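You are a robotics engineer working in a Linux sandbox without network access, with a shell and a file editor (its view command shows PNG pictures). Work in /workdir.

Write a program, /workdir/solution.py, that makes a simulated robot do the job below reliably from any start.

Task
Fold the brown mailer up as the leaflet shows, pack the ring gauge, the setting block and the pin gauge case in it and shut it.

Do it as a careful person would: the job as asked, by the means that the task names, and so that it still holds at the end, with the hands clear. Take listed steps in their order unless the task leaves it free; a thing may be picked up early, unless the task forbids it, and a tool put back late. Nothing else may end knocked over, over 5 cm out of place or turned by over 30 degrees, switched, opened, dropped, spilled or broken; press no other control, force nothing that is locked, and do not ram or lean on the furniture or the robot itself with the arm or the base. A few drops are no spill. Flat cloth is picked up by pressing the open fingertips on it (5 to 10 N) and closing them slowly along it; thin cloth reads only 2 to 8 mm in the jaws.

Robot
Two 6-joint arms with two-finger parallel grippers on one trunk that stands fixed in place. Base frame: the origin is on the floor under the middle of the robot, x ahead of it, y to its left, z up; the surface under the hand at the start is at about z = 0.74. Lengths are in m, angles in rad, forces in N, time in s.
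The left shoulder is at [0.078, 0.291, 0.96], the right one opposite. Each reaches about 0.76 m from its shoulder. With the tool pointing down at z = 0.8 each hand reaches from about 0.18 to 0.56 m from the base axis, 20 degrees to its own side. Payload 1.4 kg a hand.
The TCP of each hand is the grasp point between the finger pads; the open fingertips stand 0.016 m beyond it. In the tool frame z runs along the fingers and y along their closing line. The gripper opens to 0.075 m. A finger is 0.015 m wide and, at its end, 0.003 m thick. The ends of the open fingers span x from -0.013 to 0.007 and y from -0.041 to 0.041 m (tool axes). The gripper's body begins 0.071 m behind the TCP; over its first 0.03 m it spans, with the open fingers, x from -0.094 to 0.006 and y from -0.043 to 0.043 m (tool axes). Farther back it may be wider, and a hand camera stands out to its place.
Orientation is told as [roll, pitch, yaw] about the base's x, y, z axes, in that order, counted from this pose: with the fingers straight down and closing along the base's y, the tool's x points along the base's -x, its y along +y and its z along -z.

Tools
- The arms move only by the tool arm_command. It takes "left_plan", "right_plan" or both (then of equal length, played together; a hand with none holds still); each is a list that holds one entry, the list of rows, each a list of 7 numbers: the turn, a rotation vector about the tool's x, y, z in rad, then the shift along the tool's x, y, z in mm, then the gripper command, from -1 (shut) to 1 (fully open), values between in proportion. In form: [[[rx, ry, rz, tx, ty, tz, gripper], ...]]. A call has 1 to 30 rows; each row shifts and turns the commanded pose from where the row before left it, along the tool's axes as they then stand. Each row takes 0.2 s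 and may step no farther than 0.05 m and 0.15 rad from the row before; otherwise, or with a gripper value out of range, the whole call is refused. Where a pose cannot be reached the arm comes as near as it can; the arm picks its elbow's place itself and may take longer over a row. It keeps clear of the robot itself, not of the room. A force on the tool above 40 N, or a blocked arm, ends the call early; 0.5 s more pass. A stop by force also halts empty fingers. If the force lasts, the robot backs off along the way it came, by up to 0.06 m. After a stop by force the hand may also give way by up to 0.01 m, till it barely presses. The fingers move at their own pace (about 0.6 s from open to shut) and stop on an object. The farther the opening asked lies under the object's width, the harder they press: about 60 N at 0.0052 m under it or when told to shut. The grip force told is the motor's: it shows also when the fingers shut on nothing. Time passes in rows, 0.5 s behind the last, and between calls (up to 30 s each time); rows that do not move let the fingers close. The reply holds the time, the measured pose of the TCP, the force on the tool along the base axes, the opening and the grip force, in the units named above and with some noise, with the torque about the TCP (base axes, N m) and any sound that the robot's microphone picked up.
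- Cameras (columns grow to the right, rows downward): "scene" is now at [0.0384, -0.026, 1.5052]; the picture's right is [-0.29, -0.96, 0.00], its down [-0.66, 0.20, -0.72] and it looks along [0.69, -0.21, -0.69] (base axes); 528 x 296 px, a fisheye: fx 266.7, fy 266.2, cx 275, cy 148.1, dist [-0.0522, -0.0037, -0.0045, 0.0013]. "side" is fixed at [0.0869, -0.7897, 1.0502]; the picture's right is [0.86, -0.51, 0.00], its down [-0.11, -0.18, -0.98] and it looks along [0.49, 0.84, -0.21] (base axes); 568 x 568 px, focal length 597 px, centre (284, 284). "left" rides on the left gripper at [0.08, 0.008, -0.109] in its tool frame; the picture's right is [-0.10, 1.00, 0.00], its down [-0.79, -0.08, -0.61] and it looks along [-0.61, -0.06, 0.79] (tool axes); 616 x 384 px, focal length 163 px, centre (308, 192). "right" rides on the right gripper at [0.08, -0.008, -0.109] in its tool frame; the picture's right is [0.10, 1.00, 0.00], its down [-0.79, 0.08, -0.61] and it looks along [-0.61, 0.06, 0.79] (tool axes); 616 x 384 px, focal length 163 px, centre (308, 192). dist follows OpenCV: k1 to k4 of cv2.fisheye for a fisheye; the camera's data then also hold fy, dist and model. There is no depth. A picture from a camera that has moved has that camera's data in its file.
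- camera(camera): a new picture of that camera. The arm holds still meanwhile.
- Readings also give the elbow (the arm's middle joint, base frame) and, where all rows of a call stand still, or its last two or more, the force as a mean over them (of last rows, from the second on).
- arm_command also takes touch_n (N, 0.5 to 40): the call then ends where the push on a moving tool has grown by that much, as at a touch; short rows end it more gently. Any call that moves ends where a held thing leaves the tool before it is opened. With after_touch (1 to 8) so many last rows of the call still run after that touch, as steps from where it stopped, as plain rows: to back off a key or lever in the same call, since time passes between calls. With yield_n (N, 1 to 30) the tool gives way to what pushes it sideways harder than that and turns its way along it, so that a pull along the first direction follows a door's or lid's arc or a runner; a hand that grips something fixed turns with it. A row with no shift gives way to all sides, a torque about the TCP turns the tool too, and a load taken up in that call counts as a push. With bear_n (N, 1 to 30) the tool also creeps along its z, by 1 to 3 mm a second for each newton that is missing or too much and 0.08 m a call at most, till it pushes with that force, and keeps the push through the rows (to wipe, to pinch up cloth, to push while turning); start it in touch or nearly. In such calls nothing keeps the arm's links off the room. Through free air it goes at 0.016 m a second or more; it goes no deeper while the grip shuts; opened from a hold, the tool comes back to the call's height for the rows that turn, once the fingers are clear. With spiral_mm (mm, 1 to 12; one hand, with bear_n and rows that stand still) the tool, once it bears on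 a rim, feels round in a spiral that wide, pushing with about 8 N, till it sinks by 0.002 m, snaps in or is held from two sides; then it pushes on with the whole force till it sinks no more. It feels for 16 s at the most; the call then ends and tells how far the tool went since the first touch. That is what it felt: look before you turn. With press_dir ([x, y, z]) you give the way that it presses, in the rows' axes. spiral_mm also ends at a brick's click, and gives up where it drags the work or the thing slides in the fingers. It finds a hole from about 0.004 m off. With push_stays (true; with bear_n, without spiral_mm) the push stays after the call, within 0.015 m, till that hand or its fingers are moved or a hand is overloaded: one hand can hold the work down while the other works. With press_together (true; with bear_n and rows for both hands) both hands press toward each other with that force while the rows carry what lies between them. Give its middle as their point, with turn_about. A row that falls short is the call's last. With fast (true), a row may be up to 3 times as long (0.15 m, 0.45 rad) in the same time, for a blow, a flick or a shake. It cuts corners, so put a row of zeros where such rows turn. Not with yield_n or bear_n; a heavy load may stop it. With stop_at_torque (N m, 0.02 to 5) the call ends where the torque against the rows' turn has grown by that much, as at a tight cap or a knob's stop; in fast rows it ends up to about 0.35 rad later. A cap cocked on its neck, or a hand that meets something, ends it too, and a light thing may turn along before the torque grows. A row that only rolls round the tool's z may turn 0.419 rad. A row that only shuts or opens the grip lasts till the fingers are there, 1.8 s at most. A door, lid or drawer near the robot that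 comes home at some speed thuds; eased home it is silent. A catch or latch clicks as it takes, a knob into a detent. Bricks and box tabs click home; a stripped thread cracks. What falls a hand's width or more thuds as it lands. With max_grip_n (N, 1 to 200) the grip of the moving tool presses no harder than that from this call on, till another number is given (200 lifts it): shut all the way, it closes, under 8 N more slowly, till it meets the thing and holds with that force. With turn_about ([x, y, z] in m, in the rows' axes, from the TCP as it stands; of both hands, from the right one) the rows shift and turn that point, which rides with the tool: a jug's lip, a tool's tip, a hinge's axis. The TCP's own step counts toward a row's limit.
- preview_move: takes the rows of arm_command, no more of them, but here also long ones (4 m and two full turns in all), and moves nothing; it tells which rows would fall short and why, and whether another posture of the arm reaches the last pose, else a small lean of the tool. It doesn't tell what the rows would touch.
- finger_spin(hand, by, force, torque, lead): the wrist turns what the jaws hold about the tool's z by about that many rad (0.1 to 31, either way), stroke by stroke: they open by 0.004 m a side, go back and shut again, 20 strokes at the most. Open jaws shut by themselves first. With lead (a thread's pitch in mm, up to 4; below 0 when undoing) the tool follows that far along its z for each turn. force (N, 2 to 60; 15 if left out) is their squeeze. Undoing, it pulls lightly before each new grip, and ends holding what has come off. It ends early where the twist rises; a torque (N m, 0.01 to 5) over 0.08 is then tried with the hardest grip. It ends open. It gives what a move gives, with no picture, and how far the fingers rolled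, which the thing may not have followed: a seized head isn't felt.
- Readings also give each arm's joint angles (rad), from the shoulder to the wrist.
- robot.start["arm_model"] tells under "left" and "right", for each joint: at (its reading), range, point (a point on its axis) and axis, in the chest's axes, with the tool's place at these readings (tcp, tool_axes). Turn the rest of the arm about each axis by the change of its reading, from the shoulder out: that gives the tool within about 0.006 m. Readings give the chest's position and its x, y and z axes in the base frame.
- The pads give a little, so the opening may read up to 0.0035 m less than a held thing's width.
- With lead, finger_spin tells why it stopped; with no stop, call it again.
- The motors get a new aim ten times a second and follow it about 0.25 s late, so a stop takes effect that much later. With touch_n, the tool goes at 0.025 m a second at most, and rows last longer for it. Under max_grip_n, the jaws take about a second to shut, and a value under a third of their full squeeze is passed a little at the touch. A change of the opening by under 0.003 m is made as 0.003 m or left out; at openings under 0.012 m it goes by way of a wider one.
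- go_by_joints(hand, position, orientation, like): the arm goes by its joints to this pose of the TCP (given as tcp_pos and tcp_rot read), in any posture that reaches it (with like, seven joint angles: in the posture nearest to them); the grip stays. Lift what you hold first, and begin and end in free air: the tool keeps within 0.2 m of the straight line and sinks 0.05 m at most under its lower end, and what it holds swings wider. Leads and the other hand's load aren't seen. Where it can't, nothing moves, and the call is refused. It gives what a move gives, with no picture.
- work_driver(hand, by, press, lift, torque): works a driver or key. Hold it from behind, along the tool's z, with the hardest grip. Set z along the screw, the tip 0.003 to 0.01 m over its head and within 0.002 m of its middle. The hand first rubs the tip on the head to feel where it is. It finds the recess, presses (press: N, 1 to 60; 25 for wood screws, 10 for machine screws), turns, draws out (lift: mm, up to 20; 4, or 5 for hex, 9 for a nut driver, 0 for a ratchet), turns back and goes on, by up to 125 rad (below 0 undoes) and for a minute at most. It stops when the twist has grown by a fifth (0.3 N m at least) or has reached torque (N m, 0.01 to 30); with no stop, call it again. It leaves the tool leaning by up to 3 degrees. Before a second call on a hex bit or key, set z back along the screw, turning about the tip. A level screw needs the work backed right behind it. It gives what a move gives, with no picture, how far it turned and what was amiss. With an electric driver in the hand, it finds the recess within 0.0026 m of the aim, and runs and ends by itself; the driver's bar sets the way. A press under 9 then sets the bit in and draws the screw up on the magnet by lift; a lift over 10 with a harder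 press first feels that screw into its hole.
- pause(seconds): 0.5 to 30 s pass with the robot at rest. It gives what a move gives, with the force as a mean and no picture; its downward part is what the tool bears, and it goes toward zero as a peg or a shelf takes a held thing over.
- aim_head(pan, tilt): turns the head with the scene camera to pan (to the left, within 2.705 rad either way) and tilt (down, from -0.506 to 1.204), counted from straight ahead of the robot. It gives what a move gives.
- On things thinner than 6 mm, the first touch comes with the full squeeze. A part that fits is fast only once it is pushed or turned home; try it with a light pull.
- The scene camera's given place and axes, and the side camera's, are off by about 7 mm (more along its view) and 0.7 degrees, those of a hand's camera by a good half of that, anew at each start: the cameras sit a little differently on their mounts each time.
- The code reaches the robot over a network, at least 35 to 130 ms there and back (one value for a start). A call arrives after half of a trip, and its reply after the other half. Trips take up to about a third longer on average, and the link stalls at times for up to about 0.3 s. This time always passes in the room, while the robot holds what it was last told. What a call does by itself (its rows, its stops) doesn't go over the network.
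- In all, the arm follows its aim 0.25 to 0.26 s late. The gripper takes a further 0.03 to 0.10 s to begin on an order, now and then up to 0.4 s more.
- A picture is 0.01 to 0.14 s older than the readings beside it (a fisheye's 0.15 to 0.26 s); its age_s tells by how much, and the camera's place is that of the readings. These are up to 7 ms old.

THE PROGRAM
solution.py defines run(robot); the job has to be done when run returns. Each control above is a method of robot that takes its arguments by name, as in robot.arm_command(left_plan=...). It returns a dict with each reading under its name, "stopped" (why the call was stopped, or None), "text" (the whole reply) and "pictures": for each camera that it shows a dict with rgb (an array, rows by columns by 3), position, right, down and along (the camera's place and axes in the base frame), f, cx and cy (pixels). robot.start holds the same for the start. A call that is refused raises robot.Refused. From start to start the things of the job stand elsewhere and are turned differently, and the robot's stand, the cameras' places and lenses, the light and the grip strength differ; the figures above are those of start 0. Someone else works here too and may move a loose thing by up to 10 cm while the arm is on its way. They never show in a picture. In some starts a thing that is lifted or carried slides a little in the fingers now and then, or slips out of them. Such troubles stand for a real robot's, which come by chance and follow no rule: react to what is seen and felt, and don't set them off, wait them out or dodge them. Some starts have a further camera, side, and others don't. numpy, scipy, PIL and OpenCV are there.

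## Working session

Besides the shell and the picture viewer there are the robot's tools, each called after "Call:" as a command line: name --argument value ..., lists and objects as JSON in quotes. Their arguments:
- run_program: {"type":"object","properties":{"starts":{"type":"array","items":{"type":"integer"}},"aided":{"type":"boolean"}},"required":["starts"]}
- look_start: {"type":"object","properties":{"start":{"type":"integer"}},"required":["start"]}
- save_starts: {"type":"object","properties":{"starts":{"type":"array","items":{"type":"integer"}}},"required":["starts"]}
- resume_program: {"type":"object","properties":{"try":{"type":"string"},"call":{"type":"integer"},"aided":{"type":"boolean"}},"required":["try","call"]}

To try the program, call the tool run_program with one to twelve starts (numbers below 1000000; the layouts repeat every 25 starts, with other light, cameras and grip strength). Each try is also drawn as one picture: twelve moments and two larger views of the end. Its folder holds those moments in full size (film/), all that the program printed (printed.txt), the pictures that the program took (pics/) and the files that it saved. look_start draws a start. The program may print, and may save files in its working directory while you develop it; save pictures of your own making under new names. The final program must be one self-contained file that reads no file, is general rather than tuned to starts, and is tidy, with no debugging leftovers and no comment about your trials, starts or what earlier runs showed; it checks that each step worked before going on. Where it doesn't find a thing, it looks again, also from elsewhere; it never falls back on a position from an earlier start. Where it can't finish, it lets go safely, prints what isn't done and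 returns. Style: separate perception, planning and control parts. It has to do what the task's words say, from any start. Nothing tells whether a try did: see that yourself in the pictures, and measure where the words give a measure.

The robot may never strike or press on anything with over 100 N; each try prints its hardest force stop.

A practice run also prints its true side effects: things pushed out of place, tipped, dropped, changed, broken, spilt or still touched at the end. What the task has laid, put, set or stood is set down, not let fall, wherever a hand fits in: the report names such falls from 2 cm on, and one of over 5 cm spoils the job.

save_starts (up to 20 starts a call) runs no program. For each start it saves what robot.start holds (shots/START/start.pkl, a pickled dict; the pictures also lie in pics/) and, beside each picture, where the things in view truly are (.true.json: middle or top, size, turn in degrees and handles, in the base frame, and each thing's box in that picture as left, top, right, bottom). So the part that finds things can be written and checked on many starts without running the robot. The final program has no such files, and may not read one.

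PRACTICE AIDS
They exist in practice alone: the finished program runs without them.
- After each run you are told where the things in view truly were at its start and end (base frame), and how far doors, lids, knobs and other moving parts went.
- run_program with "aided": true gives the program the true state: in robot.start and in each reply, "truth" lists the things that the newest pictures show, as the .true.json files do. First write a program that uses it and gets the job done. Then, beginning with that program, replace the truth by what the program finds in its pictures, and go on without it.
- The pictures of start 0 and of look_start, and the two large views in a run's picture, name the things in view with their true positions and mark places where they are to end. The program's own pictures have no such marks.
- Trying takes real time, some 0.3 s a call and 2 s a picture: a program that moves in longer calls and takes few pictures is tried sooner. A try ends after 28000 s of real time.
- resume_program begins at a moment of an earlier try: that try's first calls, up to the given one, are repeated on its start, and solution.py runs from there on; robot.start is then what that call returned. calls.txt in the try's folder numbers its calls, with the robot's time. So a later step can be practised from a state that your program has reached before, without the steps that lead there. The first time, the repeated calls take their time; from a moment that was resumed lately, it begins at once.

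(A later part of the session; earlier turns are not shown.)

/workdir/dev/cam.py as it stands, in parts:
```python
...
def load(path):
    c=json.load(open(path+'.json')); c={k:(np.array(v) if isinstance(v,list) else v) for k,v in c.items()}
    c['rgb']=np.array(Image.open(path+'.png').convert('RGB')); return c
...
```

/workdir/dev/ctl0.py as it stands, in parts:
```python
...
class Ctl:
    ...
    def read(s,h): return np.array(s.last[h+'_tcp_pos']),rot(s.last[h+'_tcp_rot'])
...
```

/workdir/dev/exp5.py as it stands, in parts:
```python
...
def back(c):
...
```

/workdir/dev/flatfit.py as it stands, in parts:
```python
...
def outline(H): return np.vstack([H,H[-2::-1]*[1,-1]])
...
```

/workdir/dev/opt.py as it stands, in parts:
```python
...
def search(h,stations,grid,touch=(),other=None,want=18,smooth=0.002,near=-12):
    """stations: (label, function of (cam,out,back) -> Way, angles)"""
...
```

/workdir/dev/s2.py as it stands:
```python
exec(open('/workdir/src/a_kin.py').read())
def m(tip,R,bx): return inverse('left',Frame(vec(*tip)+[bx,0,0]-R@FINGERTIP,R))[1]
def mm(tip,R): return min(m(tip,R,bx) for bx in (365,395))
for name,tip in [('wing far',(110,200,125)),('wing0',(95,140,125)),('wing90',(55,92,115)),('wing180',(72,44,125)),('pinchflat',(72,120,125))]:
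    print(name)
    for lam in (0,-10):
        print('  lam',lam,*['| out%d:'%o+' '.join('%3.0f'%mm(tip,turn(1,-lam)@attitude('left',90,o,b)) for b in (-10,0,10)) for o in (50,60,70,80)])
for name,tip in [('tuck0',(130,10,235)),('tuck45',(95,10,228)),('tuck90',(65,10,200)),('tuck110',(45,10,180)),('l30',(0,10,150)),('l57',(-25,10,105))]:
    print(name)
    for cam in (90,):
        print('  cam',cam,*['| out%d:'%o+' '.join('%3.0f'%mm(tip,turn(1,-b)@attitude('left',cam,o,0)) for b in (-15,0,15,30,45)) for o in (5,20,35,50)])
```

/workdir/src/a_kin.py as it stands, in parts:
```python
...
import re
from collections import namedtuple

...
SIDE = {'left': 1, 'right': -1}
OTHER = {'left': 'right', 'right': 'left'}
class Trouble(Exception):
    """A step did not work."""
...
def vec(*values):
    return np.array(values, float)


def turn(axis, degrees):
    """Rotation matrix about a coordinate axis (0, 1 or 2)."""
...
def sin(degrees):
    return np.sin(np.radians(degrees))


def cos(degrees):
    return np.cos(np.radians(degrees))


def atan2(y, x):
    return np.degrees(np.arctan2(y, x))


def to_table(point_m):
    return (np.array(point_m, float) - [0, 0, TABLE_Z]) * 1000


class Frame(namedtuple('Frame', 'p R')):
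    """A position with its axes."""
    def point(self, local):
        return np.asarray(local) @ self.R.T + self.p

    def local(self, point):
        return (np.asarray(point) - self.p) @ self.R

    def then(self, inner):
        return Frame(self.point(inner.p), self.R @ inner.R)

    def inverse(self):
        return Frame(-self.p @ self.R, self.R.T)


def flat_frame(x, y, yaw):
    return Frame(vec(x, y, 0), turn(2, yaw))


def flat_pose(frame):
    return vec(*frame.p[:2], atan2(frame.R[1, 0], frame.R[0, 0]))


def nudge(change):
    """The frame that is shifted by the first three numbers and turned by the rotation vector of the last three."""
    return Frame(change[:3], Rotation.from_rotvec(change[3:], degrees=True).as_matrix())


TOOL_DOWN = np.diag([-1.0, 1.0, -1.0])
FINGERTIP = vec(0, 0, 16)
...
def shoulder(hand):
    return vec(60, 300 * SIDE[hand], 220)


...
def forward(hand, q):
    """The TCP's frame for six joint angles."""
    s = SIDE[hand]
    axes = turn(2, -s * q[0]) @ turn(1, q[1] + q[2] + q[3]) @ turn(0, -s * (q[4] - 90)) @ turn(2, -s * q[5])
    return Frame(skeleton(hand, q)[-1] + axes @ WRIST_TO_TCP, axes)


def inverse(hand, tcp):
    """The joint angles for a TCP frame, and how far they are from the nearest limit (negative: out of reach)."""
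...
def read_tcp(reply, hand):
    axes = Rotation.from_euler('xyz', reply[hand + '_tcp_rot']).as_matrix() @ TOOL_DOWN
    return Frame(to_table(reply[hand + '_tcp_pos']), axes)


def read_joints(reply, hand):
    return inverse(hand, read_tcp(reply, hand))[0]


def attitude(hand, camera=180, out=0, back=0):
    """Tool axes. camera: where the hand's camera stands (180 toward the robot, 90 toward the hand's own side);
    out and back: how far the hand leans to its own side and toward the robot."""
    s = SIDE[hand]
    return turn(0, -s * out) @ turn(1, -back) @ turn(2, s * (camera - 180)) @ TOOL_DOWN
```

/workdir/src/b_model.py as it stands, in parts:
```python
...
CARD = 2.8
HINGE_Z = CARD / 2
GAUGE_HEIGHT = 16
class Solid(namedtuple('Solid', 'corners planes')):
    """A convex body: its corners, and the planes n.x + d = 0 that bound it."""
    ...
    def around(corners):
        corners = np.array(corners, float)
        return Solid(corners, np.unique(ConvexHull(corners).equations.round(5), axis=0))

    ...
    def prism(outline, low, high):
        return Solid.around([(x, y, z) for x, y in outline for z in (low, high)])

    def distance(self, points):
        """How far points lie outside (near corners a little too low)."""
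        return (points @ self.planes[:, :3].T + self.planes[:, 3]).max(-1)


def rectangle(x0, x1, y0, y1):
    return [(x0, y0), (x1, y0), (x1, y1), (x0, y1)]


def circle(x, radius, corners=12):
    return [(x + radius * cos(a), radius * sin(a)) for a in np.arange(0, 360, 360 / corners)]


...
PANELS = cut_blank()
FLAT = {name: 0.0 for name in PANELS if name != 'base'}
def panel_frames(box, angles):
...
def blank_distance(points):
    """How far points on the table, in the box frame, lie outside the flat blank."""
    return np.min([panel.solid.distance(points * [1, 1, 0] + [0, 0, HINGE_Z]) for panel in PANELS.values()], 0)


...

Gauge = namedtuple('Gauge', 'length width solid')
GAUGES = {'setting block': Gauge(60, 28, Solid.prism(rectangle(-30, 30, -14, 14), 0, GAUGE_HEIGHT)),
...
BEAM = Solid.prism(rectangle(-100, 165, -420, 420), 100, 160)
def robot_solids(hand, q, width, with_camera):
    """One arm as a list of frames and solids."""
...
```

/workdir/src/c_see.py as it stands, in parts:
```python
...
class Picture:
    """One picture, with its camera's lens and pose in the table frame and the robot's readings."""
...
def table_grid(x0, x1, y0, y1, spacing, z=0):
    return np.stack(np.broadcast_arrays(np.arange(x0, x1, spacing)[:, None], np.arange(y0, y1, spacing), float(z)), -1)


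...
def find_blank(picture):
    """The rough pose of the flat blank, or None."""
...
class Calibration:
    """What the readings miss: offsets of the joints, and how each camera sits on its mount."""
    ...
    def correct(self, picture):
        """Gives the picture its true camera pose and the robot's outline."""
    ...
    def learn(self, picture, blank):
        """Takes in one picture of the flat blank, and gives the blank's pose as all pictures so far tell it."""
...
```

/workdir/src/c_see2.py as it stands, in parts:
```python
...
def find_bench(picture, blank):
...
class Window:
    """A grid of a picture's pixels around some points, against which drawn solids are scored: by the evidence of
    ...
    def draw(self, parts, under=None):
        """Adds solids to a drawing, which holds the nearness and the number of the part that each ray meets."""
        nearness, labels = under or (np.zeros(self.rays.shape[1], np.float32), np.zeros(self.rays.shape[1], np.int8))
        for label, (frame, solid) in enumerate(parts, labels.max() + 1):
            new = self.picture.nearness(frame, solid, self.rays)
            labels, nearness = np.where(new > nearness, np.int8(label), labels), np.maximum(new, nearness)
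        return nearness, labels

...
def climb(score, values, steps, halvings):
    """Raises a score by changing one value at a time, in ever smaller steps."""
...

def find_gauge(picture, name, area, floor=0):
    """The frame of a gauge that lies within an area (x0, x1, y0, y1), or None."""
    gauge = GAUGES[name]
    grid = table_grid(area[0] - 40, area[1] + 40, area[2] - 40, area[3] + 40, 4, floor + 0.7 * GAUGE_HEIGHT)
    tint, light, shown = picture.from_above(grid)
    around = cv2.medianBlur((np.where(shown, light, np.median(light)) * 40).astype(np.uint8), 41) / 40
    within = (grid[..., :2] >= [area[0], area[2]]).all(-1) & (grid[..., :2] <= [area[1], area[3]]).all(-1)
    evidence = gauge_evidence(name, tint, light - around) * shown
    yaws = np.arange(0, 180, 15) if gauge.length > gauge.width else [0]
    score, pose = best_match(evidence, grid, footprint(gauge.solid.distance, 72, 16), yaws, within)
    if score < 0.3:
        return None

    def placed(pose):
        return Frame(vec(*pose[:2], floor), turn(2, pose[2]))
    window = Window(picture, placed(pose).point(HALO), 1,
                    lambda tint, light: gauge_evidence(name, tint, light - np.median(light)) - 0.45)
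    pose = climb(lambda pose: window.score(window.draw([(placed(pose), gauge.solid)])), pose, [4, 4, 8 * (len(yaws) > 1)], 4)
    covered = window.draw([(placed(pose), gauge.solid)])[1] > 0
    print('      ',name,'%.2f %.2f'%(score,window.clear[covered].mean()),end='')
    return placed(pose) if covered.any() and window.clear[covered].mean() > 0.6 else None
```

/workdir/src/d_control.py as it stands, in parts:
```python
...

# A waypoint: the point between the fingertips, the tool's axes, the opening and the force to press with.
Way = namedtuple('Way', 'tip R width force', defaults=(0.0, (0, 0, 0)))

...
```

```bash
cd /workdir; git init -q 2>/dev/null; printf 'runs\nshots\npics\nstart0\n*.pkl\n*.npy\n__pycache__\n' > .gitignore; git add -A >/dev/null 2>&1; git -c user.name=x -c user.email=x@x commit -qm "before final form" ; mkdir -p dev/old; git mv dev/exp*.py dev/ctl*.py dev/lib2.py dev/s2.py dev/s_.py dev/stiff*.py dev/probe*.py dev/opt.py dev/srch.py dev/old/ 2>/dev/null; cp dev/hooks.py dev/dry.py src/d_control.py dev/old/; rm src/d_control.py
python3 - <<'E'
s=open('/workdir/src/c_see2.py').read()
s=s.replace("""    print('      ',name,'%.2f %.2f'%(score,window.clear[covered].mean()),end='')\n""","")
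s=s.replace("def find_gauge(picture, name, area, floor=0):","def find_gauge(picture, name, area, least=0.4, floor=0):").replace("if score < 0.3:\n        return None\n\n    def placed","if score < least:\n        return None\n\n    def placed")
open('/workdir/src/c_see2.py','w').write(s)
s=open('/workdir/src/a_kin.py').read()
i=s.index("def attitude(hand")
s=s[:i].rstrip()+"\n"
s=s.replace('''def to_table(point_m):''','''def ramp(x, *table):
    """Interpolates in a table of x, value, x, value, ..."""
    return float(np.interp(x, table[0::2], table[1::2]))


def to_table(point_m):''')
open('/workdir/src/a_kin.py','w').write(s)
E
cat > src/c_see3.py <<'E'


# ----------------------------------------------------------------------------------------------------------------
# Perception: the mailer's pose and folds
# ----------------------------------------------------------------------------------------------------------------

def branch(name):
    """A panel and all that hang on it."""
    return [name] + [part for child in FLAT if PANELS[child].parent == name for part in branch(child)]


def card_evidence(tint, light):
    return 0.5 * np.clip(1 - 2 * tint.sum(-1) / TABLE_TINT.sum(), -1, 1)


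def track_mailer(pictures, box, angles, loose):
    """Fits the box frame and the folds to pictures, beginning with what is expected. loose gives the range of each
    fold that may be far from its expected angle."""
    space = box.point(Solid.prism(rectangle(-170, 350, -290, 290), 0, 280).corners)
    windows = [Window(picture, space, 4 if picture.camera in SIDE else 1, card_evidence) for picture in pictures]
    angles = dict(angles)

    def parts(names, box, angles):
        frames = panel_frames(box, angles)
        return [(frames[name], PANELS[name].solid) for name in names]

    def fit_fold(name, tries):
        moving = branch(name)
        rest = [window.draw(parts([n for n in PANELS if n not in moving], box, angles)) for window in windows]

        def score(angle):
            placed = parts(moving, box, {**angles, name: angle})
            return sum(window.score(window.draw(placed, under)) for window, under in zip(windows, rest))
        angles[name] = climb(lambda angle: score(angle[0]), vec(max(tries, key=score)), [2], 2)[0]

    def pose_score(pose):
        placed = parts(PANELS, flat_frame(*pose), angles)
        return windows[0].score(windows[0].draw(placed))
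    for wide in (True, False):
        for name, (low, high) in loose.items():
            fit_fold(name, np.arange(low, high + 1, 3.0) if wide else [angles[name]])
        box = flat_frame(*climb(pose_score, flat_pose(box), vec(4, 4, 1.6) / (1 if wide else 2), 3))
    return box, angles
E
cat > src/d_plan.py <<'E'


# ----------------------------------------------------------------------------------------------------------------
# Planning: strokes in the box frame. All are told for the left hand; the right hand plays them mirrored.
# ----------------------------------------------------------------------------------------------------------------

UP, NO_FORCE, MIRROR = vec(0, 0, 1), vec(0, 0, 0), vec(1, -1, 1)
OPEN = 75.0
PAD = 7                 # half the width of a fingertip
HINGE_X, WALL_Y, WALL_HEIGHT, LID_LENGTH = 61.5, 100, 74.5, 119


class Way(namedtuple('Way', 'tip R width force', defaults=(0.0, NO_FORCE))):
    """A waypoint: the point between the fingertips, the tool's axes, the opening and the force to press with."""

    def shifted(self, *shift):
        return self._replace(tip=self.tip + shift)

    def pressing(self, *force):
        return self._replace(force=vec(*force))

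    def opened(self, width):
        return self._replace(width=float(width))

    def out_of(self, frame):
        """The same waypoint, given in a frame, told in that frame's parent."""
        return Way(frame.point(self.tip), frame.R @ self.R, self.width, frame.R @ self.force)

    def for_hand(self, hand):
        flip = MIRROR if hand == 'right' else np.ones(3)
        return Way(self.tip * flip, self.R * np.outer(flip, flip), self.width, self.force * flip)

    def toward(self, other, part):
        spin = Rotation.from_matrix(self.R.T @ other.R).as_rotvec()
        return Way(self.tip + (other.tip - self.tip) * part, self.R @ Rotation.from_rotvec(spin * part).as_matrix(),
                   self.width + (other.width - self.width) * part, self.force + (other.force - self.force) * part)

    def joints(self, hand):
        return inverse(hand, Frame(self.tip - self.R @ FINGERTIP, self.R))


# step: mm a row. grip: the most that the jaws may press. stray: how far from its aim the tip may end.
Stroke = namedtuple('Stroke', 'step ways grip stray', defaults=(None, None))


def attitude(camera, out, back):
    """Tool axes. camera: where the hand's camera stands (180 toward the robot, 90 toward the hand's own side);
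    out and back: how far the hand leans to its own side and toward the robot."""
    return turn(0, -out) @ turn(1, -back) @ turn(2, camera - 180) @ TOOL_DOWN


def way(tip, lean, width=0, force=NO_FORCE):
    return Way(vec(*tip), attitude(*lean), float(width), vec(*force))


def sweep(first, last, step):
    return np.linspace(first, last, int(np.ceil(abs(last - first) / step)) + 1)


PARK = way((370, 345, 265), (180, -12, 15))                 # in the table frame: out of the head camera's view
LOOK_OUT = way((340, 250, 220), (180, 0, 20), OPEN)         # in the table frame: a second place to look from
STANDBY = way((0, 240, 120), (110, 28, 8), 70)
CALIBRATION_WAYS = [way(tip, lean, OPEN) for tip, lean in (
    ((20, 170, 110), (180, 0, 0)), ((50, 60, 90), (180, 10, 30)), ((60, 180, 100), (180, 55, 12)),
    ((0, 60, 100), (235, 30, 15)), ((10, 40, 80), (140, 15, 25)), ((-40, 110, 90), (90, 10, 10)),
    ((10, 190, 110), (90, 42, 0)), ((70, 180, 100), (72, 45, 22)), ((70, 130, 130), (100, 65, 8)))]


def work_places(bench):
    """Where the blank has to lie to raise its lid, to raise its front, and for all the rest: clear of the leaflet,
    the table's edge, the wall and the robot's own beam."""
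    y = min(0, bench.left - 500)
    work = max(375, bench.near + 80)
    return [flat_frame(x, y, 0) for x in (min(work, bench.far - 335), max(work, bench.near + 155), work)]


# --- holding and dragging the flat parts

def touch_down(x, y, lean, width, force):
    """The waypoint with the lowest corner of the fingertips on flat card."""
    axes = attitude(*lean)
    return Way(vec(x, y, CARD + PAD * abs(axes[2, 0]) + (width / 2 + 3) * abs(axes[2, 1])), axes, width, vec(*force))


HOLDS = {'lid': touch_down(190, 5, (160, 35, 30), 0, (0, -3, -12)),
         'base against the back': touch_down(0, -10, (90, 30, 4), 0, (0, 0, -16)),
         'base against the front': touch_down(5, 0, (125, 40, -10), 0, (-3, 0, -16)),
         'side': touch_down(-10, 187, (90, 41, 0), 65, (0, 0, -16))}
DRAG_HOLD = touch_down(20, 135, (80, 20, 0), 0, (0, 0, -4))


def plan_hold(hold):
    free = hold.pressing(0, 0, 0)
    return [Stroke(30, [free.shifted(0, 0, z) for z in (100, 42, 5)]), Stroke(10, [hold.pressing(0, 0, hold.force[2]), hold])]


def plan_release(hold):
    free = hold.pressing(0, 0, 0)
    return [Stroke(15, [free.shifted(0, 0, z) for z in (0, 8, 50)]), Stroke(30, [free.shifted(0, 0, 100), STANDBY])]


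def drag_ways(box, goal):
    """Table-frame waypoints of both hands from one pose of the blank to another. The hands do not turn with it."""
    frames = [flat_frame(*pose) for pose in np.linspace(flat_pose(box), flat_pose(goal), 5)]
    holds = {hand: DRAG_HOLD.for_hand(hand) for hand in SIDE}
    return {hand: [hold._replace(tip=frame.point(hold.tip)) for frame in frames] for hand, hold in holds.items()}


# --- lifting a flap off the table by its cut edge, with the inner face of one open finger

def edge_way(hinge, outward, angle, radius, lean, width, lift=0, inward=0, down=0, deep=0):
    """lift, inward and down are forces; deep is how far the fingertip reaches past the edge."""
    radial, normal = outward * cos(angle) + UP * sin(angle), UP * cos(angle) - outward * sin(angle)
    axes = attitude(*lean)
    to_middle = -axes[:, 1] * np.sign(axes[:, 1] @ outward)
    tip = hinge + radius * radial + to_middle * width / 2 + axes[:, 2] * deep + UP * PAD * abs(axes[2, 0])
    return Way(tip, axes, width, normal * lift - radial * inward - UP * down)


def plan_catch(edge, angle, length, down, inward):
    """Brings the finger to the edge of a flap: along the table if the flap lies on it."""
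    down *= angle < 3
    beside = edge(angle, length + 8)
    slide = [edge(angle, length + 8 * (1 - k), down=down * (0.7 + 0.3 * k), inward=inward * k) for k in sweep(0, 1, 0.125)]
    return [Stroke(30, [beside.shifted(0, 0, 60), beside.shifted(0, 0, 8)]),
            Stroke(5, [beside] + slide + slide[-1:] * 2 + [edge(angle, length, down=down / 2, inward=inward)])]


def plan_wing_lift(angle):
    """Bends the lid's wing up, so that fingers can slide under the lid."""
    def edge(angle, radius=65.5, **forces):
        return edge_way(vec(203, 92, 0), vec(0, 1, 0), angle, radius, (180, 7 + 0.3 * angle, 20), 70, **forces)

    def rise(first, last):
        return [edge(a, inward=ramp(a, 20, 8, 50, 5.6), lift=ramp(a, 0, 0, 14, 2.5)) for a in sweep(first, last, 5)]
    off = edge(25, 76)
    return [Stroke(30, [way((150, 190, 100), (180, 7, 20), 70)]), *plan_catch(edge, angle, 65.5, 6, 8),
            Stroke(8, rise(angle, 30), stray=22), Stroke(8, rise(30, 58)),
            Stroke(8, [edge(40, inward=4, lift=1), edge(25, inward=1), off, off.shifted(0, 0, 15), off.shifted(0, 0, 50)]),
            Stroke(30, [STANDBY])]


def front_edge(angle, radius=73, y=35, width=40, **more):
    lean = (90, 5, ramp(angle, 0, 14, 45, 24, 90, 15, 136, 10, 160, 0))
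    return edge_way(vec(-HINGE_X, y, 0), vec(-1, 0, 0), angle, radius, lean, width, **more)


ABOVE_FRONT = way((-100, 150, 125), (90, 15, 7), 50)


def plan_front_lift(angle):
    def rise(first, last):
        return [front_edge(a, y=ramp(a, 60, 35, 80, 45), inward=ramp(a, 30, 9, 55, 5, 80, 0),
                           lift=ramp(a, 0, 0, 14, 3.5, 30, 3.5, 70, 4.5), deep=ramp(a, 35, 0, 70, 12))
                for a in sweep(first, last, 5)]
    back_down = [front_edge(a, r, y=45, deep=12) for a, r in ((70, 73), (55, 73), (40, 73), (38, 80), (45, 115))]
    return [Stroke(30, [ABOVE_FRONT]), *plan_catch(front_edge, angle, 73, 6, 9), Stroke(8, rise(angle, 30), stray=22),
            Stroke(6, rise(30, 85)), Stroke(10, back_down), Stroke(30, [ABOVE_FRONT, STANDBY])]


def plan_front_crease(angle):
    """Folds the front wall far over, since card springs about halfway back."""
    def push(a, force):
        return front_edge(a, ramp(a, 75, 73, 105, 58), ramp(a, 40, 45, 75, 20), ramp(a, 80, 40, 130, 50),
                          lift=force, deep=ramp(a, 75, 13, 105, 0))
    start = min(angle, 60) - 5
    return [Stroke(30, [ABOVE_FRONT, push(start, 0).shifted(-8, 0, 50)]), Stroke(12, [push(start, 0).shifted(-8, 0, 0)]),
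            Stroke(8, [push(a, ramp(a, start, 0, 80, 4)) for a in sweep(start, 134, 7)]), Stroke(4, [push(150, 19)] * 4),
            Stroke(10, [push(a, ramp(a, 70, 0, 136, 4)) for a in sweep(134, 55, 8)]),
            Stroke(30, [push(55, 0).shifted(-5, 0, 50), ABOVE_FRONT, STANDBY])]


def plan_curl(angle):
    """Bends the inner side wall up, so that fingers can slide under it."""
    def edge(angle, radius=75, **forces):
        return edge_way(vec(-12, 179, 0), vec(0, 1, 0), angle, radius, (180, ramp(angle, 0, 8, 50, 23, 84, 20), 22), 45, **forces)
    rise = [edge(a, inward=ramp(a, 25, 7, 50, 5, 84, 3), lift=ramp(a, 0, 0, 20, 2.2)) for a in sweep(angle, 84, 4)]
    return [*plan_catch(edge, angle, 75, 2.5, 9), Stroke(8, rise),
            Stroke(8, [edge(67, inward=2, lift=1), edge(50, inward=1), edge(34), edge(34, 95)]), Stroke(30, [STANDBY.shifted(0, 40, 0)])]


# --- the back wall and the lid, pushed from behind

def behind_back(angle, radius, y, lean, force=0):
    radial, normal = vec(cos(angle), 0, sin(angle)), vec(-sin(angle), 0, cos(angle))
    tip = vec(HINGE_X, y, HINGE_Z) + radius * radial - ramp(angle, 0, 1.4, 60, 4, 120, 3, 180, 1.4) * normal
    return way(tip, lean, 0, force * normal)


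def plan_back_lift():
    """Slides shut fingers under the raised wing and the lid, and lifts them with the back wall."""
    def push(a, force):
        return behind_back(a, ramp(a, 0, 140, 90, 135), 70, (180, ramp(a, 10, 58, 25, 66, 100, 60), ramp(a, 0, 10, 60, 5, 90, 0)), force)
    lean = (180, 54, 10)
    return [Stroke(30, [way((190, 200, 80), (180, 40, 15)), way((200, 185, 30), lean)]),
            Stroke(10, [way((200, 175, 7), lean), way((200, 122, 7), lean)]),
            Stroke(7, [way((200, 102, 13), (180, 56, 10), 0, (0, -1, 1)), way((199, 82, 22), (180, 58, 10), 0, (0, -1, 1))]),
            Stroke(10, [push(a, 2) for a in sweep(15, 95, 5)]), Stroke(15, [push(a, 0) for a in sweep(85, 35, 10)]),
            Stroke(30, [push(35, 0).shifted(0, 140, 0), way((100, 260, 130), (170, 45, 10)), STANDBY])]


def plan_back_crease(angle, fully):
    """Pushes the lid over toward the front; fully, it slides down to the back wall and presses that over too."""
    def push(a, force=0):
        lean = (180, ramp(a, 55, 63, 120, 58, 150, 45), ramp(a, 0, 10, 60, 5, 90, 0))
        return behind_back(a, ramp(a, 55, 137, 95, 165), ramp(a, 55, 70, 95, 30), lean, force)
    start = min(angle, 75) - 12
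    aside = [way((100, 260, 130), (170, 45, 10)), push(start)._replace(tip=push(start).tip * [1, 0, 1] + [0, 205, 0])]
    strokes = [Stroke(30, aside), Stroke(15, [push(start)]),
               Stroke(10, [push(a, ramp(a, 50, 0, 100, 1.5)) for a in sweep(start, 125, 5)])]
    if fully:
        slide = [behind_back(130, 155, 20, (145, 48, 0), 1.5), behind_back(133, 120, 20, (110, 36, 0), 2),
                 behind_back(134, 85, 20, (100, 30, -3), 3), behind_back(134, 57, 20, (95, 28, -5), 4)]
        strokes += [Stroke(10, slide), Stroke(4, [behind_back(148, 57, 20, (95, 28, -5), 20)] * 4),
                    Stroke(8, [behind_back(138, 57, 20, (95, 28, -5), 3)]), Stroke(15, slide[::-1])]
    end = push(65 if fully else 50)
    return strokes + [Stroke(18, [push(a) for a in sweep(125, 65 if fully else 50, 10)]),
                      Stroke(30, [end.shifted(0, 145, 0), aside[0], STANDBY])]


def plan_back_upright():
    def push(a, y=132, force=0):
        return behind_back(a, 140, y, (180, 50, 0), force)
    return [Stroke(30, [way((70, 250, 90), (175, 50, 15)), push(45, 210), push(45)]),
            Stroke(8, [push(60), push(75), push(95, force=1)]), Stroke(5, [push(72)]),
            Stroke(30, [push(70, 210), way((70, 250, 130), (160, 45, 10)), STANDBY])]


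def plan_front_upright():
    def at(x, z, force=0):
        return way((x, 60, z), (95, 22, 8), 0, (force, 0, 0))
    return [Stroke(30, [way((-80, 170, 120), (95, 25, 8)), at(-112, 95), at(-112, 52)]),
            Stroke(6, [at(-85, 54, 0.5), at(-62, 56, 1.5)]), Stroke(4, [at(-86, 56)]), Stroke(30, [at(-92, 110), STANDBY])]


def plan_lid_push(y, z, x):
    """Bends the upright lid, or its wing, backward."""
    def at(x, y, force=0):
        return way((x, y, z), (180, 10, 58), 0, (force, 0, 0))
    return [Stroke(30, [at(0, 190), at(20, y)]), Stroke(8, [at(x, y, 3)]), Stroke(10, [at(30, y)]), Stroke(30, [at(0, 190), STANDBY])]


# --- the ears

def plan_ear(end):
    """Folds the front (end -1) or back (end 1) ear in, right over to its wall."""
    def lean(a):
        if end < 0:
            return (ramp(a, 0, 253, 45, 240, 90, 240, 135, 100, 180, 90), ramp(a, 0, 36, 60, 42, 135, 45, 180, 32),
                    ramp(a, 0, 7, 40, 16, 90, 16, 112, 24, 135, 0, 180, -18))
        return (ramp(a, 90, 195, 135, 62), ramp(a, 40, 58, 60, 54, 150, 50),
                ramp(a, 0, 30, 30, 34, 90, 34, 110, 38, 135, 24, 150, 22, 180, 28))

    def push(a, force=0, radius=44, gap=0, height=22, least_lean=0):
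        wall = ramp(a, 60, 80, 150, 72)
        up, inward = vec(end * cos(wall), 0, sin(wall)), vec(-end * sin(wall), 0, cos(wall))
        radial, normal = vec(0, cos(a), 0) + sin(a) * inward, vec(0, -sin(a), 0) + cos(a) * inward
        tip = vec(end * HINGE_X, WALL_Y, HINGE_Z) + height * up + radius * radial - (6 + gap) * normal
        return way(tip, lean(max(a, least_lean)), 0, force * normal)
    beside = push(0, radius=95, gap=26)
    turn_round = way((-20, 245, 100), (200, 38, 15)) if end < 0 else way((70, 265, 100), (185, 48, 22))
    back_out = [push(a, ramp(a, 100, 0, 178, 1), least_lean=140) for a in sweep(170, 60, 7.5)]
    return [Stroke(30, [turn_round, beside.shifted(0, 15, 25), beside]), Stroke(15, [push(0, gap=26)]),
            Stroke(7, [push(a, 2) for a in sweep(0, 178, 7.5)]), Stroke(6, back_out),
            Stroke(20, [push(50, radius=90, height=30, least_lean=140)]), Stroke(30, [way((0, 230, 70), (100, 48, 8)), STANDBY])]


def over_ears(x, z, width, down=0):
    return way((x, 98, z), (180, 0, 28), width, (0, 0, -down))


def plan_ear_clamp():
    """Takes both ears of one side between the fingers and presses them down, which stands both end walls upright."""
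    return [Stroke(30, [way((-25, 200, 120), (180, 5, 25), 40), over_ears(-30, 110, 40), over_ears(-5, 80, 40)]),
            Stroke(12, [over_ears(3, 24, 40)]), Stroke(4, [over_ears(3, 24, 12)]), Stroke(3, [over_ears(3, 24, 0)] * 6, grip=6),
            Stroke(3, [over_ears(3, 14, 0, 3), over_ears(3, 10, 0, 8), over_ears(3, 10, 0, 12)]),
            Stroke(3, [over_ears(3, 10, 0, 12)] * 4, grip=200)]


def plan_wall_clamp():
    def at(z, width, down=0):
        return way((5, WALL_Y, z), (180, 0, 24), width, (0, 0, -down))
    return [Stroke(30, [way((-25, 200, 120), (180, 5, 25), 40), at(110, 40).shifted(-25, 0, 0)]),
            Stroke(10, [at(70, 40), at(30, 40), at(26, 20)]), Stroke(4, [at(26, 0)] * 3 + [at(26, 0, 12)])]


def plan_unclamp(clamp):
    free = clamp.pressing(0, 0, 0)
    return [Stroke(5, [free, free.opened(34).shifted(0, 0, 2)], grip=200), Stroke(10, [over_ears(-5, 45, 34), over_ears(-20, 105, 34)]),
            Stroke(30, [way((-25, 200, 120), (180, 5, 25), 40), STANDBY])]


# --- the side walls

def plan_roll():
    """Raises the curled side wall and rolls its inner half over the ears."""
    def outer_finger(y, z, out, back, width, force=(0, 0)):
        return way((-2, y + cos(out) * width / 2, z - sin(out) * width / 2), (180, out, back), width, (0, *force))

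    def rise(a):
        slope, reach = a + ramp(a, 0, 36, 20, 45), ramp(a, 70, 30, 90, 42)
        y = 103.3 + 78 * cos(a) + reach * cos(slope) + 4 * sin(slope)
        z = HINGE_Z + 78 * sin(a) + reach * sin(slope) - 4 * cos(slope)
        return outer_finger(y, z, ramp(a, 15, 48, 70, 15), ramp(a, 0, 10, 50, 22), ramp(a, 35, 0, 75, 72),
                            (-1.2 * sin(slope), 1.2 * cos(slope)))

    def over(a):
        return outer_finger(WALL_Y - 52 * sin(a) + 4 * cos(a), 76 + 52 * cos(a) + 2 * sin(a), ramp(a, 30, 15, 90, 3), 22, 72,
                            (-3 * cos(a), -3 * sin(a)))

    def pinch(width, z=18):
        return way((10, min(WALL_Y, 105 - width / 2), z), (180, 0, 24), width)
    return [Stroke(30, [outer_finger(285, 60, 30, 0, 0), outer_finger(268, 18, 48, 0, 0)]), Stroke(15, [outer_finger(230, 16, 48, 0, 0)]),
            Stroke(10, [rise(a) for a in sweep(5, 90, 5)]), Stroke(8, [over(a) for a in sweep(60, 130, 10)]),
            Stroke(5, [pinch(72, 34).shifted(0, 24, 0), pinch(72, 20).shifted(0, 15, 0)]),
            Stroke(3, [pinch(width) for width in (56, 56, 40, 40, 30, 30, 20, 20, 12, 12, 0, 0, 0, 0)]),
            Stroke(4, [way((12, 104, 21), (180, 0, 25), 30)])]


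RIDGE_CONTACT = vec(6, 0, -62)      # where the root of the fingers meets the wall's ridge, in the tool frame


def on_ridge(z, width, down=0):
    return way((38, 110, z), (180, -4, 36), width, (0, 0, -down))


def plan_ridge_press():
    """Presses on the ridge while the fingers pinch the wall lightly, so that its tabs find their slots."""
    return [Stroke(4, [on_ridge(28, 36)]), Stroke(3, [on_ridge(19, 36), on_ridge(17, 36, 12), on_ridge(17, 36, 12)]),
            Stroke(3, [on_ridge(17, 0, 12)] * 8, grip=8)]


def plan_ridge_release():
    return [Stroke(4, [on_ridge(17, 40, 10), on_ridge(30, 40)], grip=200), Stroke(10, [over_ears(5, 60, 40), over_ears(-20, 105, 40)]),
            Stroke(30, [way((-25, 200, 120), (180, 5, 25), 40), STANDBY])]


# --- the lid

def lid_frame(lid):
    """z runs up the lid, x out of its outer face."""
    return Frame(vec(HINGE_X, 0, WALL_HEIGHT), turn(1, -lid))


def tuck_frame(lid, tuck):
    return lid_frame(lid).then(Frame(vec(0, 0, LID_LENGTH), turn(1, -tuck)))


def bearing(way, down):
    return way._replace(force=way.force - down * UP)


def tuck_clamp_way(lid, width, y=58):
    return way((0, y, 32), (90, 52, 0), width).out_of(tuck_frame(lid, 16))


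def beside_tuck(lid, y):
    return tuck_clamp_way(lid, 60, y).shifted(12, 0, 0.3 * (y - 58))


def plan_tuck_clamp(lid):
    shut = tuck_clamp_way(lid, 0)
    return [Stroke(30, [way((40, 260, 220), (120, 40, 15), 60), beside_tuck(lid, 130)]), Stroke(12, [beside_tuck(lid, 58)]),
            Stroke(4, [shut, shut, bearing(shut, 10)])]


def plan_tuck_unclamp(lid):
    return [Stroke(8, [tuck_clamp_way(lid, 0), tuck_clamp_way(lid, 30)]), Stroke(15, [beside_tuck(lid, 130), beside_tuck(lid, 190)])]


def wing_way(lid, a, force=0, radius=None, gap=0):
    """One finger pushes the wing from behind; the other then passes behind the lid, and both pinch wing and lid."""
    radius = radius or ramp(a, 60, 44, 130, 32)
    x = -radius * sin(a) + ramp(a, 0, 5 + gap, 60, 3, 90, 0, 130, -2)
    y = 92 + radius * cos(a) + ramp(a, 0, 0, 60, 3, 90, 1.4, 180, 0)
    width = ramp(a, 0, 24, 60, 54, 100, 52, 125, 42) if a < 125 else (a < 178) * max(ramp(a, 125, 12, 160, 1.4) - x, 0)
    lean = (90, ramp(y, 60, 74, 150, 66), ramp(y, 100, 0, 140, 3, 200, 12))
    return way((x + width / 2, y, 38), lean, width, (-cos(a) * force, -sin(a) * force, 0)).out_of(lid_frame(lid))


def plan_wing_approach(lid):
    return [Stroke(30, [way((60, 280, 150), (120, 40, 15), 30), wing_way(lid, 0, radius=100, gap=20), wing_way(lid, 0, gap=20)]),
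            Stroke(8, [wing_way(lid, 0)])]


def wing_fold_ways(lid):
    return [wing_way(lid, a, ramp(a, 0, 0, 15, 4, 110, 4.5, 140, 0)) for a in sweep(7.5, 180, 7.5)] + [wing_way(lid, 180)] * 3


def plan_wing_release(lid):
    return [Stroke(4, [wing_way(lid, 180)]), Stroke(8, [wing_way(lid, a) for a in sweep(172.5, 60, 7.5)] + [wing_way(lid, 50, radius=100)]),
            Stroke(30, [way((20, 280, 160), (120, 35, 10), 60), STANDBY])]


def astride(point, tilt, width, force):
    """A hand that comes from the side, with its closing line tilted in the box's x-z plane and centred on a point."""
    return way((0, 0, PAD * sin(35)), (90, 35, 0), width).out_of(Frame(point, turn(1, -tilt))).pressing(*force)


def tuck_way(lid, tuck, tilt, width=None, gap=0, reach=44, clear=0, fold=0, pull=0, close=0):
    """One finger on the outside of the tuck flap, the other behind the lid. fold presses on the flap, pull along the
    lid and close on it."""
    flap, top = tuck_frame(lid, tuck), lid_frame(lid)
    if width is None:
        width = min((HINGE_Z + reach * sin(tuck) - HINGE_Z * cos(tuck)) / cos(lid - tilt) + gap, OPEN)
    middle = flap.point([HINGE_Z + clear, 0, reach]) + vec(cos(tilt), 0, sin(tilt)) * width / 2
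    return astride(middle, tilt, width, -fold * flap.R[:, 0] - pull * top.R[:, 2] - close * top.R[:, 0])


def plan_tuck_fold(lid):
    above = tuck_way(lid, 0, 22, 10, reach=95, clear=25).shifted(0, 60, 0)
    fold = [tuck_way(lid, a, ramp(a, 0, 22, 110, 8), ramp(a, 0, 10, 60, 56), reach=ramp(a, 0, 50, 50, 44),
                     clear=ramp(a, 0, 12, 40, 4, 80, 1, 100, 0), fold=ramp(a, 0, 0, 15, 4.5)) for a in sweep(0, 110, 5)]
    return [Stroke(30, [way((40, 230, 240), (90, 40, 20), 20), above, tuck_way(lid, 0, 22, 10, reach=52, clear=25)]), Stroke(6, fold)]


def plan_shut(lid):
    """Swings the lid down with the tuck flap pinched to it, lets the flap in behind the front wall and presses."""
    def swing(a, squeeze=0):
        held = tuck_way(a, ramp(a, 0, 110, 20, 116), ramp(a, lid, 8, 10, 0, 30, 2, 66, 32), gap=ramp(a, lid, 12, 15, 0),
                        pull=ramp(a, 0, 3, 35, 0.5), close=ramp(a, 15, 0, 40, 1))
        return held.opened(held.width - squeeze)

    def press(a, tilt, width, force):
        top = lid_frame(a)
        middle = top.point([HINGE_Z, 0, LID_LENGTH - 45]) - vec(cos(tilt), 0, sin(tilt)) * width / 2
        return astride(middle, tilt, width, -force * top.R[:, 0])
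    home = [press(a, ramp(a, 70, 25, 90, 15), OPEN, ramp(a, 70, 3, 90, 8)) for a in sweep(74, 90, 4)]
    return [Stroke(5, [swing(a) for a in sweep(lid, 38, 4)[1:]]), Stroke(2, [swing(38, 9)] * 6, grip=12),
            Stroke(4, [swing(a, 9) for a in sweep(38, 66, 3)]), Stroke(3, [press(67, 30, 55, 2)]),
            Stroke(4, [press(70, 25, OPEN, 3)] + home + [press(90, 15, OPEN, 10)] * 2, grip=200),
            Stroke(8, [press(a, 15, OPEN, 0) for a in (90, 75, 50)]), Stroke(30, [way((0, 250, 170), (110, 25, 10), OPEN), STANDBY])]
E
cat > src/d_plan2.py <<'E'


# ----------------------------------------------------------------------------------------------------------------
# Planning: taking, moving and packing the gauges, in the table frame
# ----------------------------------------------------------------------------------------------------------------

PACKING_LEAN = 24       # the lean at which the hand fits into the open box
SLOTS = {'setting block': -4, 'ring gauge': 47, 'pin gauge case': -50}

# way is the waypoint at the gauge, with open jaws; shift is how far from its middle the gauge is taken.
Grasp = namedtuple('Grasp', 'hand way lean shift')


def grasp_way(name, place, heading, lean, shift=0):
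    axes = turn(2, heading) @ attitude(180, 0, lean)
    tip = vec(*place[:2], 4 + PAD * abs(sin(lean))) - shift * vec(cos(heading), sin(heading), 0)
    return Way(tip, axes, min(GAUGES[name].width + 30, OPEN))


def hover(way, distance):
    return way.shifted(*(distance * (UP - way.R[:, 2]) / 2))


class Surroundings(namedtuple('Surroundings', 'bench box angles gauges')):
    """What the hands have to keep clear of."""

    def room(self, hand, way):
        """How far a waypoint is from the arm's limits and from obstacles, in degrees or mm."""
        q, margin = way.joints(hand)
        if margin < 0:
            return margin
        corners = [frame.point(solid.corners) for frame, solid in robot_solids(hand, q, way.width, True)]
        points = np.vstack([(c[:, None] + c).reshape(-1, 3) / 2 for c in corners[:5]] + corners[6:])
        high = points[points[:, 2] > 25]
        frames = panel_frames(self.box, self.angles)
        mailer = min(panel.solid.distance(frames[name].local(high)).min() for name, panel in PANELS.items())
        board = np.maximum((self.bench.far - points[:, 0]) * cos(30) + points[:, 2] * sin(30),
                           np.abs(points[:, 1] - self.bench.left + 600) - 225)
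        return min(margin, BEAM.distance(points).min() + 5, mailer, board.min() + 10, self.bench.left + 15 - points[:, 1].max())

    def finger_room(self, name, way):
        fingers = way.tip + np.outer([-1, 1], way.R[:, 1]) * (way.width / 2 + 2)
        return min([GAUGES[other].solid.distance(frame.local(fingers * [1, 1, 0] + 8 * UP) * [1, 1, 1]).min() + 3
                    for other, frame in self.gauges.items() if other != name] + [99])

    def grasp(self, name, leans):
        """The best way to take a gauge with one of these leans, or None."""
        gauge, frame = GAUGES[name], self.gauges[name]
        long = gauge.length > gauge.width
        headings = flat_pose(frame)[2] + np.arange(0, 360, 180 if long else 20)
        options = []
        for hand, heading, lean, shift in product(SIDE, headings, leans, {0, long * (len(leans) > 1) * 0.3 * gauge.length}):
            way = grasp_way(name, frame.p, heading, lean, shift)
            if way.joints(hand)[1] > 3:
                room = min(self.room(hand, way), self.room(hand, hover(way, 60)), self.finger_room(name, way))
                cost = abs(lean - 12) / 10 + shift / 5 + (1 - cos(heading)) * 2 + 10 * (SIDE[hand] * self.box.local(frame.p)[1] < 0)
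                options.append((min(room, 20) - cost, room, Grasp(hand, way, lean, shift)))
        options = [option for option in options if option[1] > 4]
        return max(options, key=lambda option: option[0])[2] if options else None

    def parking_way(self, name, grasp, in_the_way):
        """Where to set a held gauge down so that it is out of the way and easy to take again."""
        bench, hand = self.bench, grasp.hand
        places = table_grid(max(bench.near + 70, 330), bench.far - 50, bench.right + 100, bench.left - 70, 20).reshape(-1, 3)
        free = ~in_the_way(name, places, 20) & (SIDE[hand] * self.box.local(places)[:, 1] > 0)
        for other, frame in self.gauges.items():
            free &= (other == name) | (np.linalg.norm(places - frame.p, axis=1) > 100)
        places = places[free]
        for place in places[np.argsort(np.linalg.norm(places - self.gauges[name].p, axis=1))]:
            heading = atan2(*(place - shoulder(hand))[1::-1])
            ways = [grasp_way(name, place, heading, lean, grasp.shift) for lean in (grasp.lean, PACKING_LEAN)]
            if all(self.room(hand, hover(way, distance)) > 12 for way in ways for distance in (0, 60)):
                return ways[0]
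        raise Trouble(f'there is no free place for the {name}')


def folding_space(box, places):
    """A test for places on the table that the blank or the hands pass while the mailer is folded."""
    first, _, last = places
    path = [flat_frame(*pose) for pose in np.linspace(flat_pose(box), flat_pose(first), 5)]
    zones = [(first, rectangle(140, 290, 0, 260)), (last, rectangle(-140, 140, -305, 305))]
    zones += [(frame, rectangle(-65, 65, -260, 260)) for frame in places]

    def in_the_way(name, points, margin=0):
        distances = [blank_distance(frame.local(points)) for frame in path]
        distances += [Solid.prism(zone, -999, 999).distance(frame.local(points)) for frame, zone in zones]
        return np.min(distances, 0) < GAUGES[name].length / 2 + 8 + margin
    return in_the_way


def slot_way(name, box):
    """The waypoint at which a held gauge lies in its place in the box."""
    y = SLOTS[name]
    return way((0, y, 4 + PAD * sin(PACKING_LEAN) + CARD), (180, -y / 8, PACKING_LEAN), GAUGES[name].width - 10).out_of(box)
E
sed -i 's/^from collections import namedtuple/from collections import namedtuple\nfrom itertools import product/' src/a_kin.py
sed -i 's/GAUGES\[other\].solid.distance(frame.local(fingers \* \[1, 1, 0\] + 8 \* UP) \* \[1, 1, 1\])/GAUGES[other].solid.distance(frame.local(fingers * [1, 1, 0] + 8 * UP))/' src/d_plan2.py
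cat > src/e_control.py <<'E'


# ----------------------------------------------------------------------------------------------------------------
# Control
# ----------------------------------------------------------------------------------------------------------------

JOINT_FRICTION = vec(0.3, 0.95, 0.75, 0.75, 0.6, 0.45)      # degrees that a joint trails its command
JOINT_STIFFNESS = vec(76, 76, 76, 11, 11.5, 10)             # N m per rad
ROW_SHIFT, ROW_TURN, CALL_ROWS = 49, 0.147, 30


class Dropped(Trouble):
    """What the hand carried has left it."""


class Arm:
    """Turns the true poses wanted of one hand into rows for its soft, slightly misread joints."""

    def __init__(self, hand, calibration, reply):
        self.hand, self.calibration = hand, calibration
        self.contact = FINGERTIP
        self.restart(reply, 1000 * reply[hand + '_width'])

    @property
    def offsets(self):
        return self.calibration.offsets[self.hand]

    def true_tcp(self, reply):
        return forward(self.hand, read_joints(reply, self.hand) + self.offsets)

    def restart(self, reply, width):
        """Takes the measured pose as the commanded one, as the robot does after a stop."""
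        tcp = self.true_tcp(reply)
        self.command = read_tcp(reply, self.hand)
        self.aim = Way(tcp.point(FINGERTIP), tcp.R, width)
        self.lead = np.zeros(6)

    def give(self, q, force):
        """How far the joints give under a force at the point of contact."""
        if not force.any():
            return np.zeros(6)
        tip = forward(self.hand, q).point(self.contact)
        levers = [(forward(self.hand, q + 0.01 * e).point(self.contact) - tip) / np.radians(0.01) for e in np.eye(6)]
        return np.degrees(np.array(levers) @ force / 1000 / JOINT_STIFFNESS)

    def row(self, way):
        q = way.joints(self.hand)[0]
        self.lead = np.clip(self.lead + 2 * (q - self.aim.joints(self.hand)[0]), -JOINT_FRICTION, JOINT_FRICTION)
        step = self.command.inverse().then(forward(self.hand, q - self.offsets + self.lead + self.give(q, way.force)))
        spin = Rotation.from_matrix(step.R).as_rotvec()
        part = 1 / max(1, np.linalg.norm(step.p) / ROW_SHIFT, np.linalg.norm(spin) / ROW_TURN)
        self.command, self.aim = self.command.then(nudge(part * np.r_[step.p, np.degrees(spin)])), way
        return [float(v) for v in (*(part * spin), *(part * step.p), np.clip(2 * way.width / OPEN - 1, -1, 1))]


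class Hands:
    """Moves both hands along waypoints in the table frame."""

    def __init__(self, robot, calibration):
        self.robot, self.reply = robot, robot.start
        self.arms = {hand: Arm(hand, calibration, self.reply) for hand in SIDE}
        self.carrying = False
        self.clicks = 0

    def aim(self, hand):
        return self.arms[hand].aim

    def tip(self, hand):
        return self.arms[hand].true_tcp(self.reply).point(FINGERTIP)

    def width(self, hand):
        return 1000 * self.reply[hand + '_width']

    def grips(self, hand, width):
        return abs(self.width(hand) + 1 - width) < 5 and self.reply[hand + '_grip_force'] > 10

    def sample(self, goals, step):
        """Splits a list of goals, each with a waypoint for every moving hand, into steps of one row."""
        last = {hand: self.aim(hand) for hand in goals[0]}
        path = []
        for goal in goals:
            count = 1
            for hand in goal:
                a, b = last[hand], goal[hand]
                spin = np.degrees(Rotation.from_matrix(a.R.T @ b.R).magnitude())
                count = max(count, np.linalg.norm(b.tip - a.tip) / step, spin / min(6, 2 + step / 4),
                            np.linalg.norm(b.force - a.force) / 3, abs(b.width - a.width) / step / 2)
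            count = int(np.ceil(count - 1e-6))
            path += [{hand: last[hand].toward(goal[hand], (i + 1) / count) for hand in goal} for i in range(count)]
            last = goal
        return path

    def move(self, ways, step=30, grip=None):
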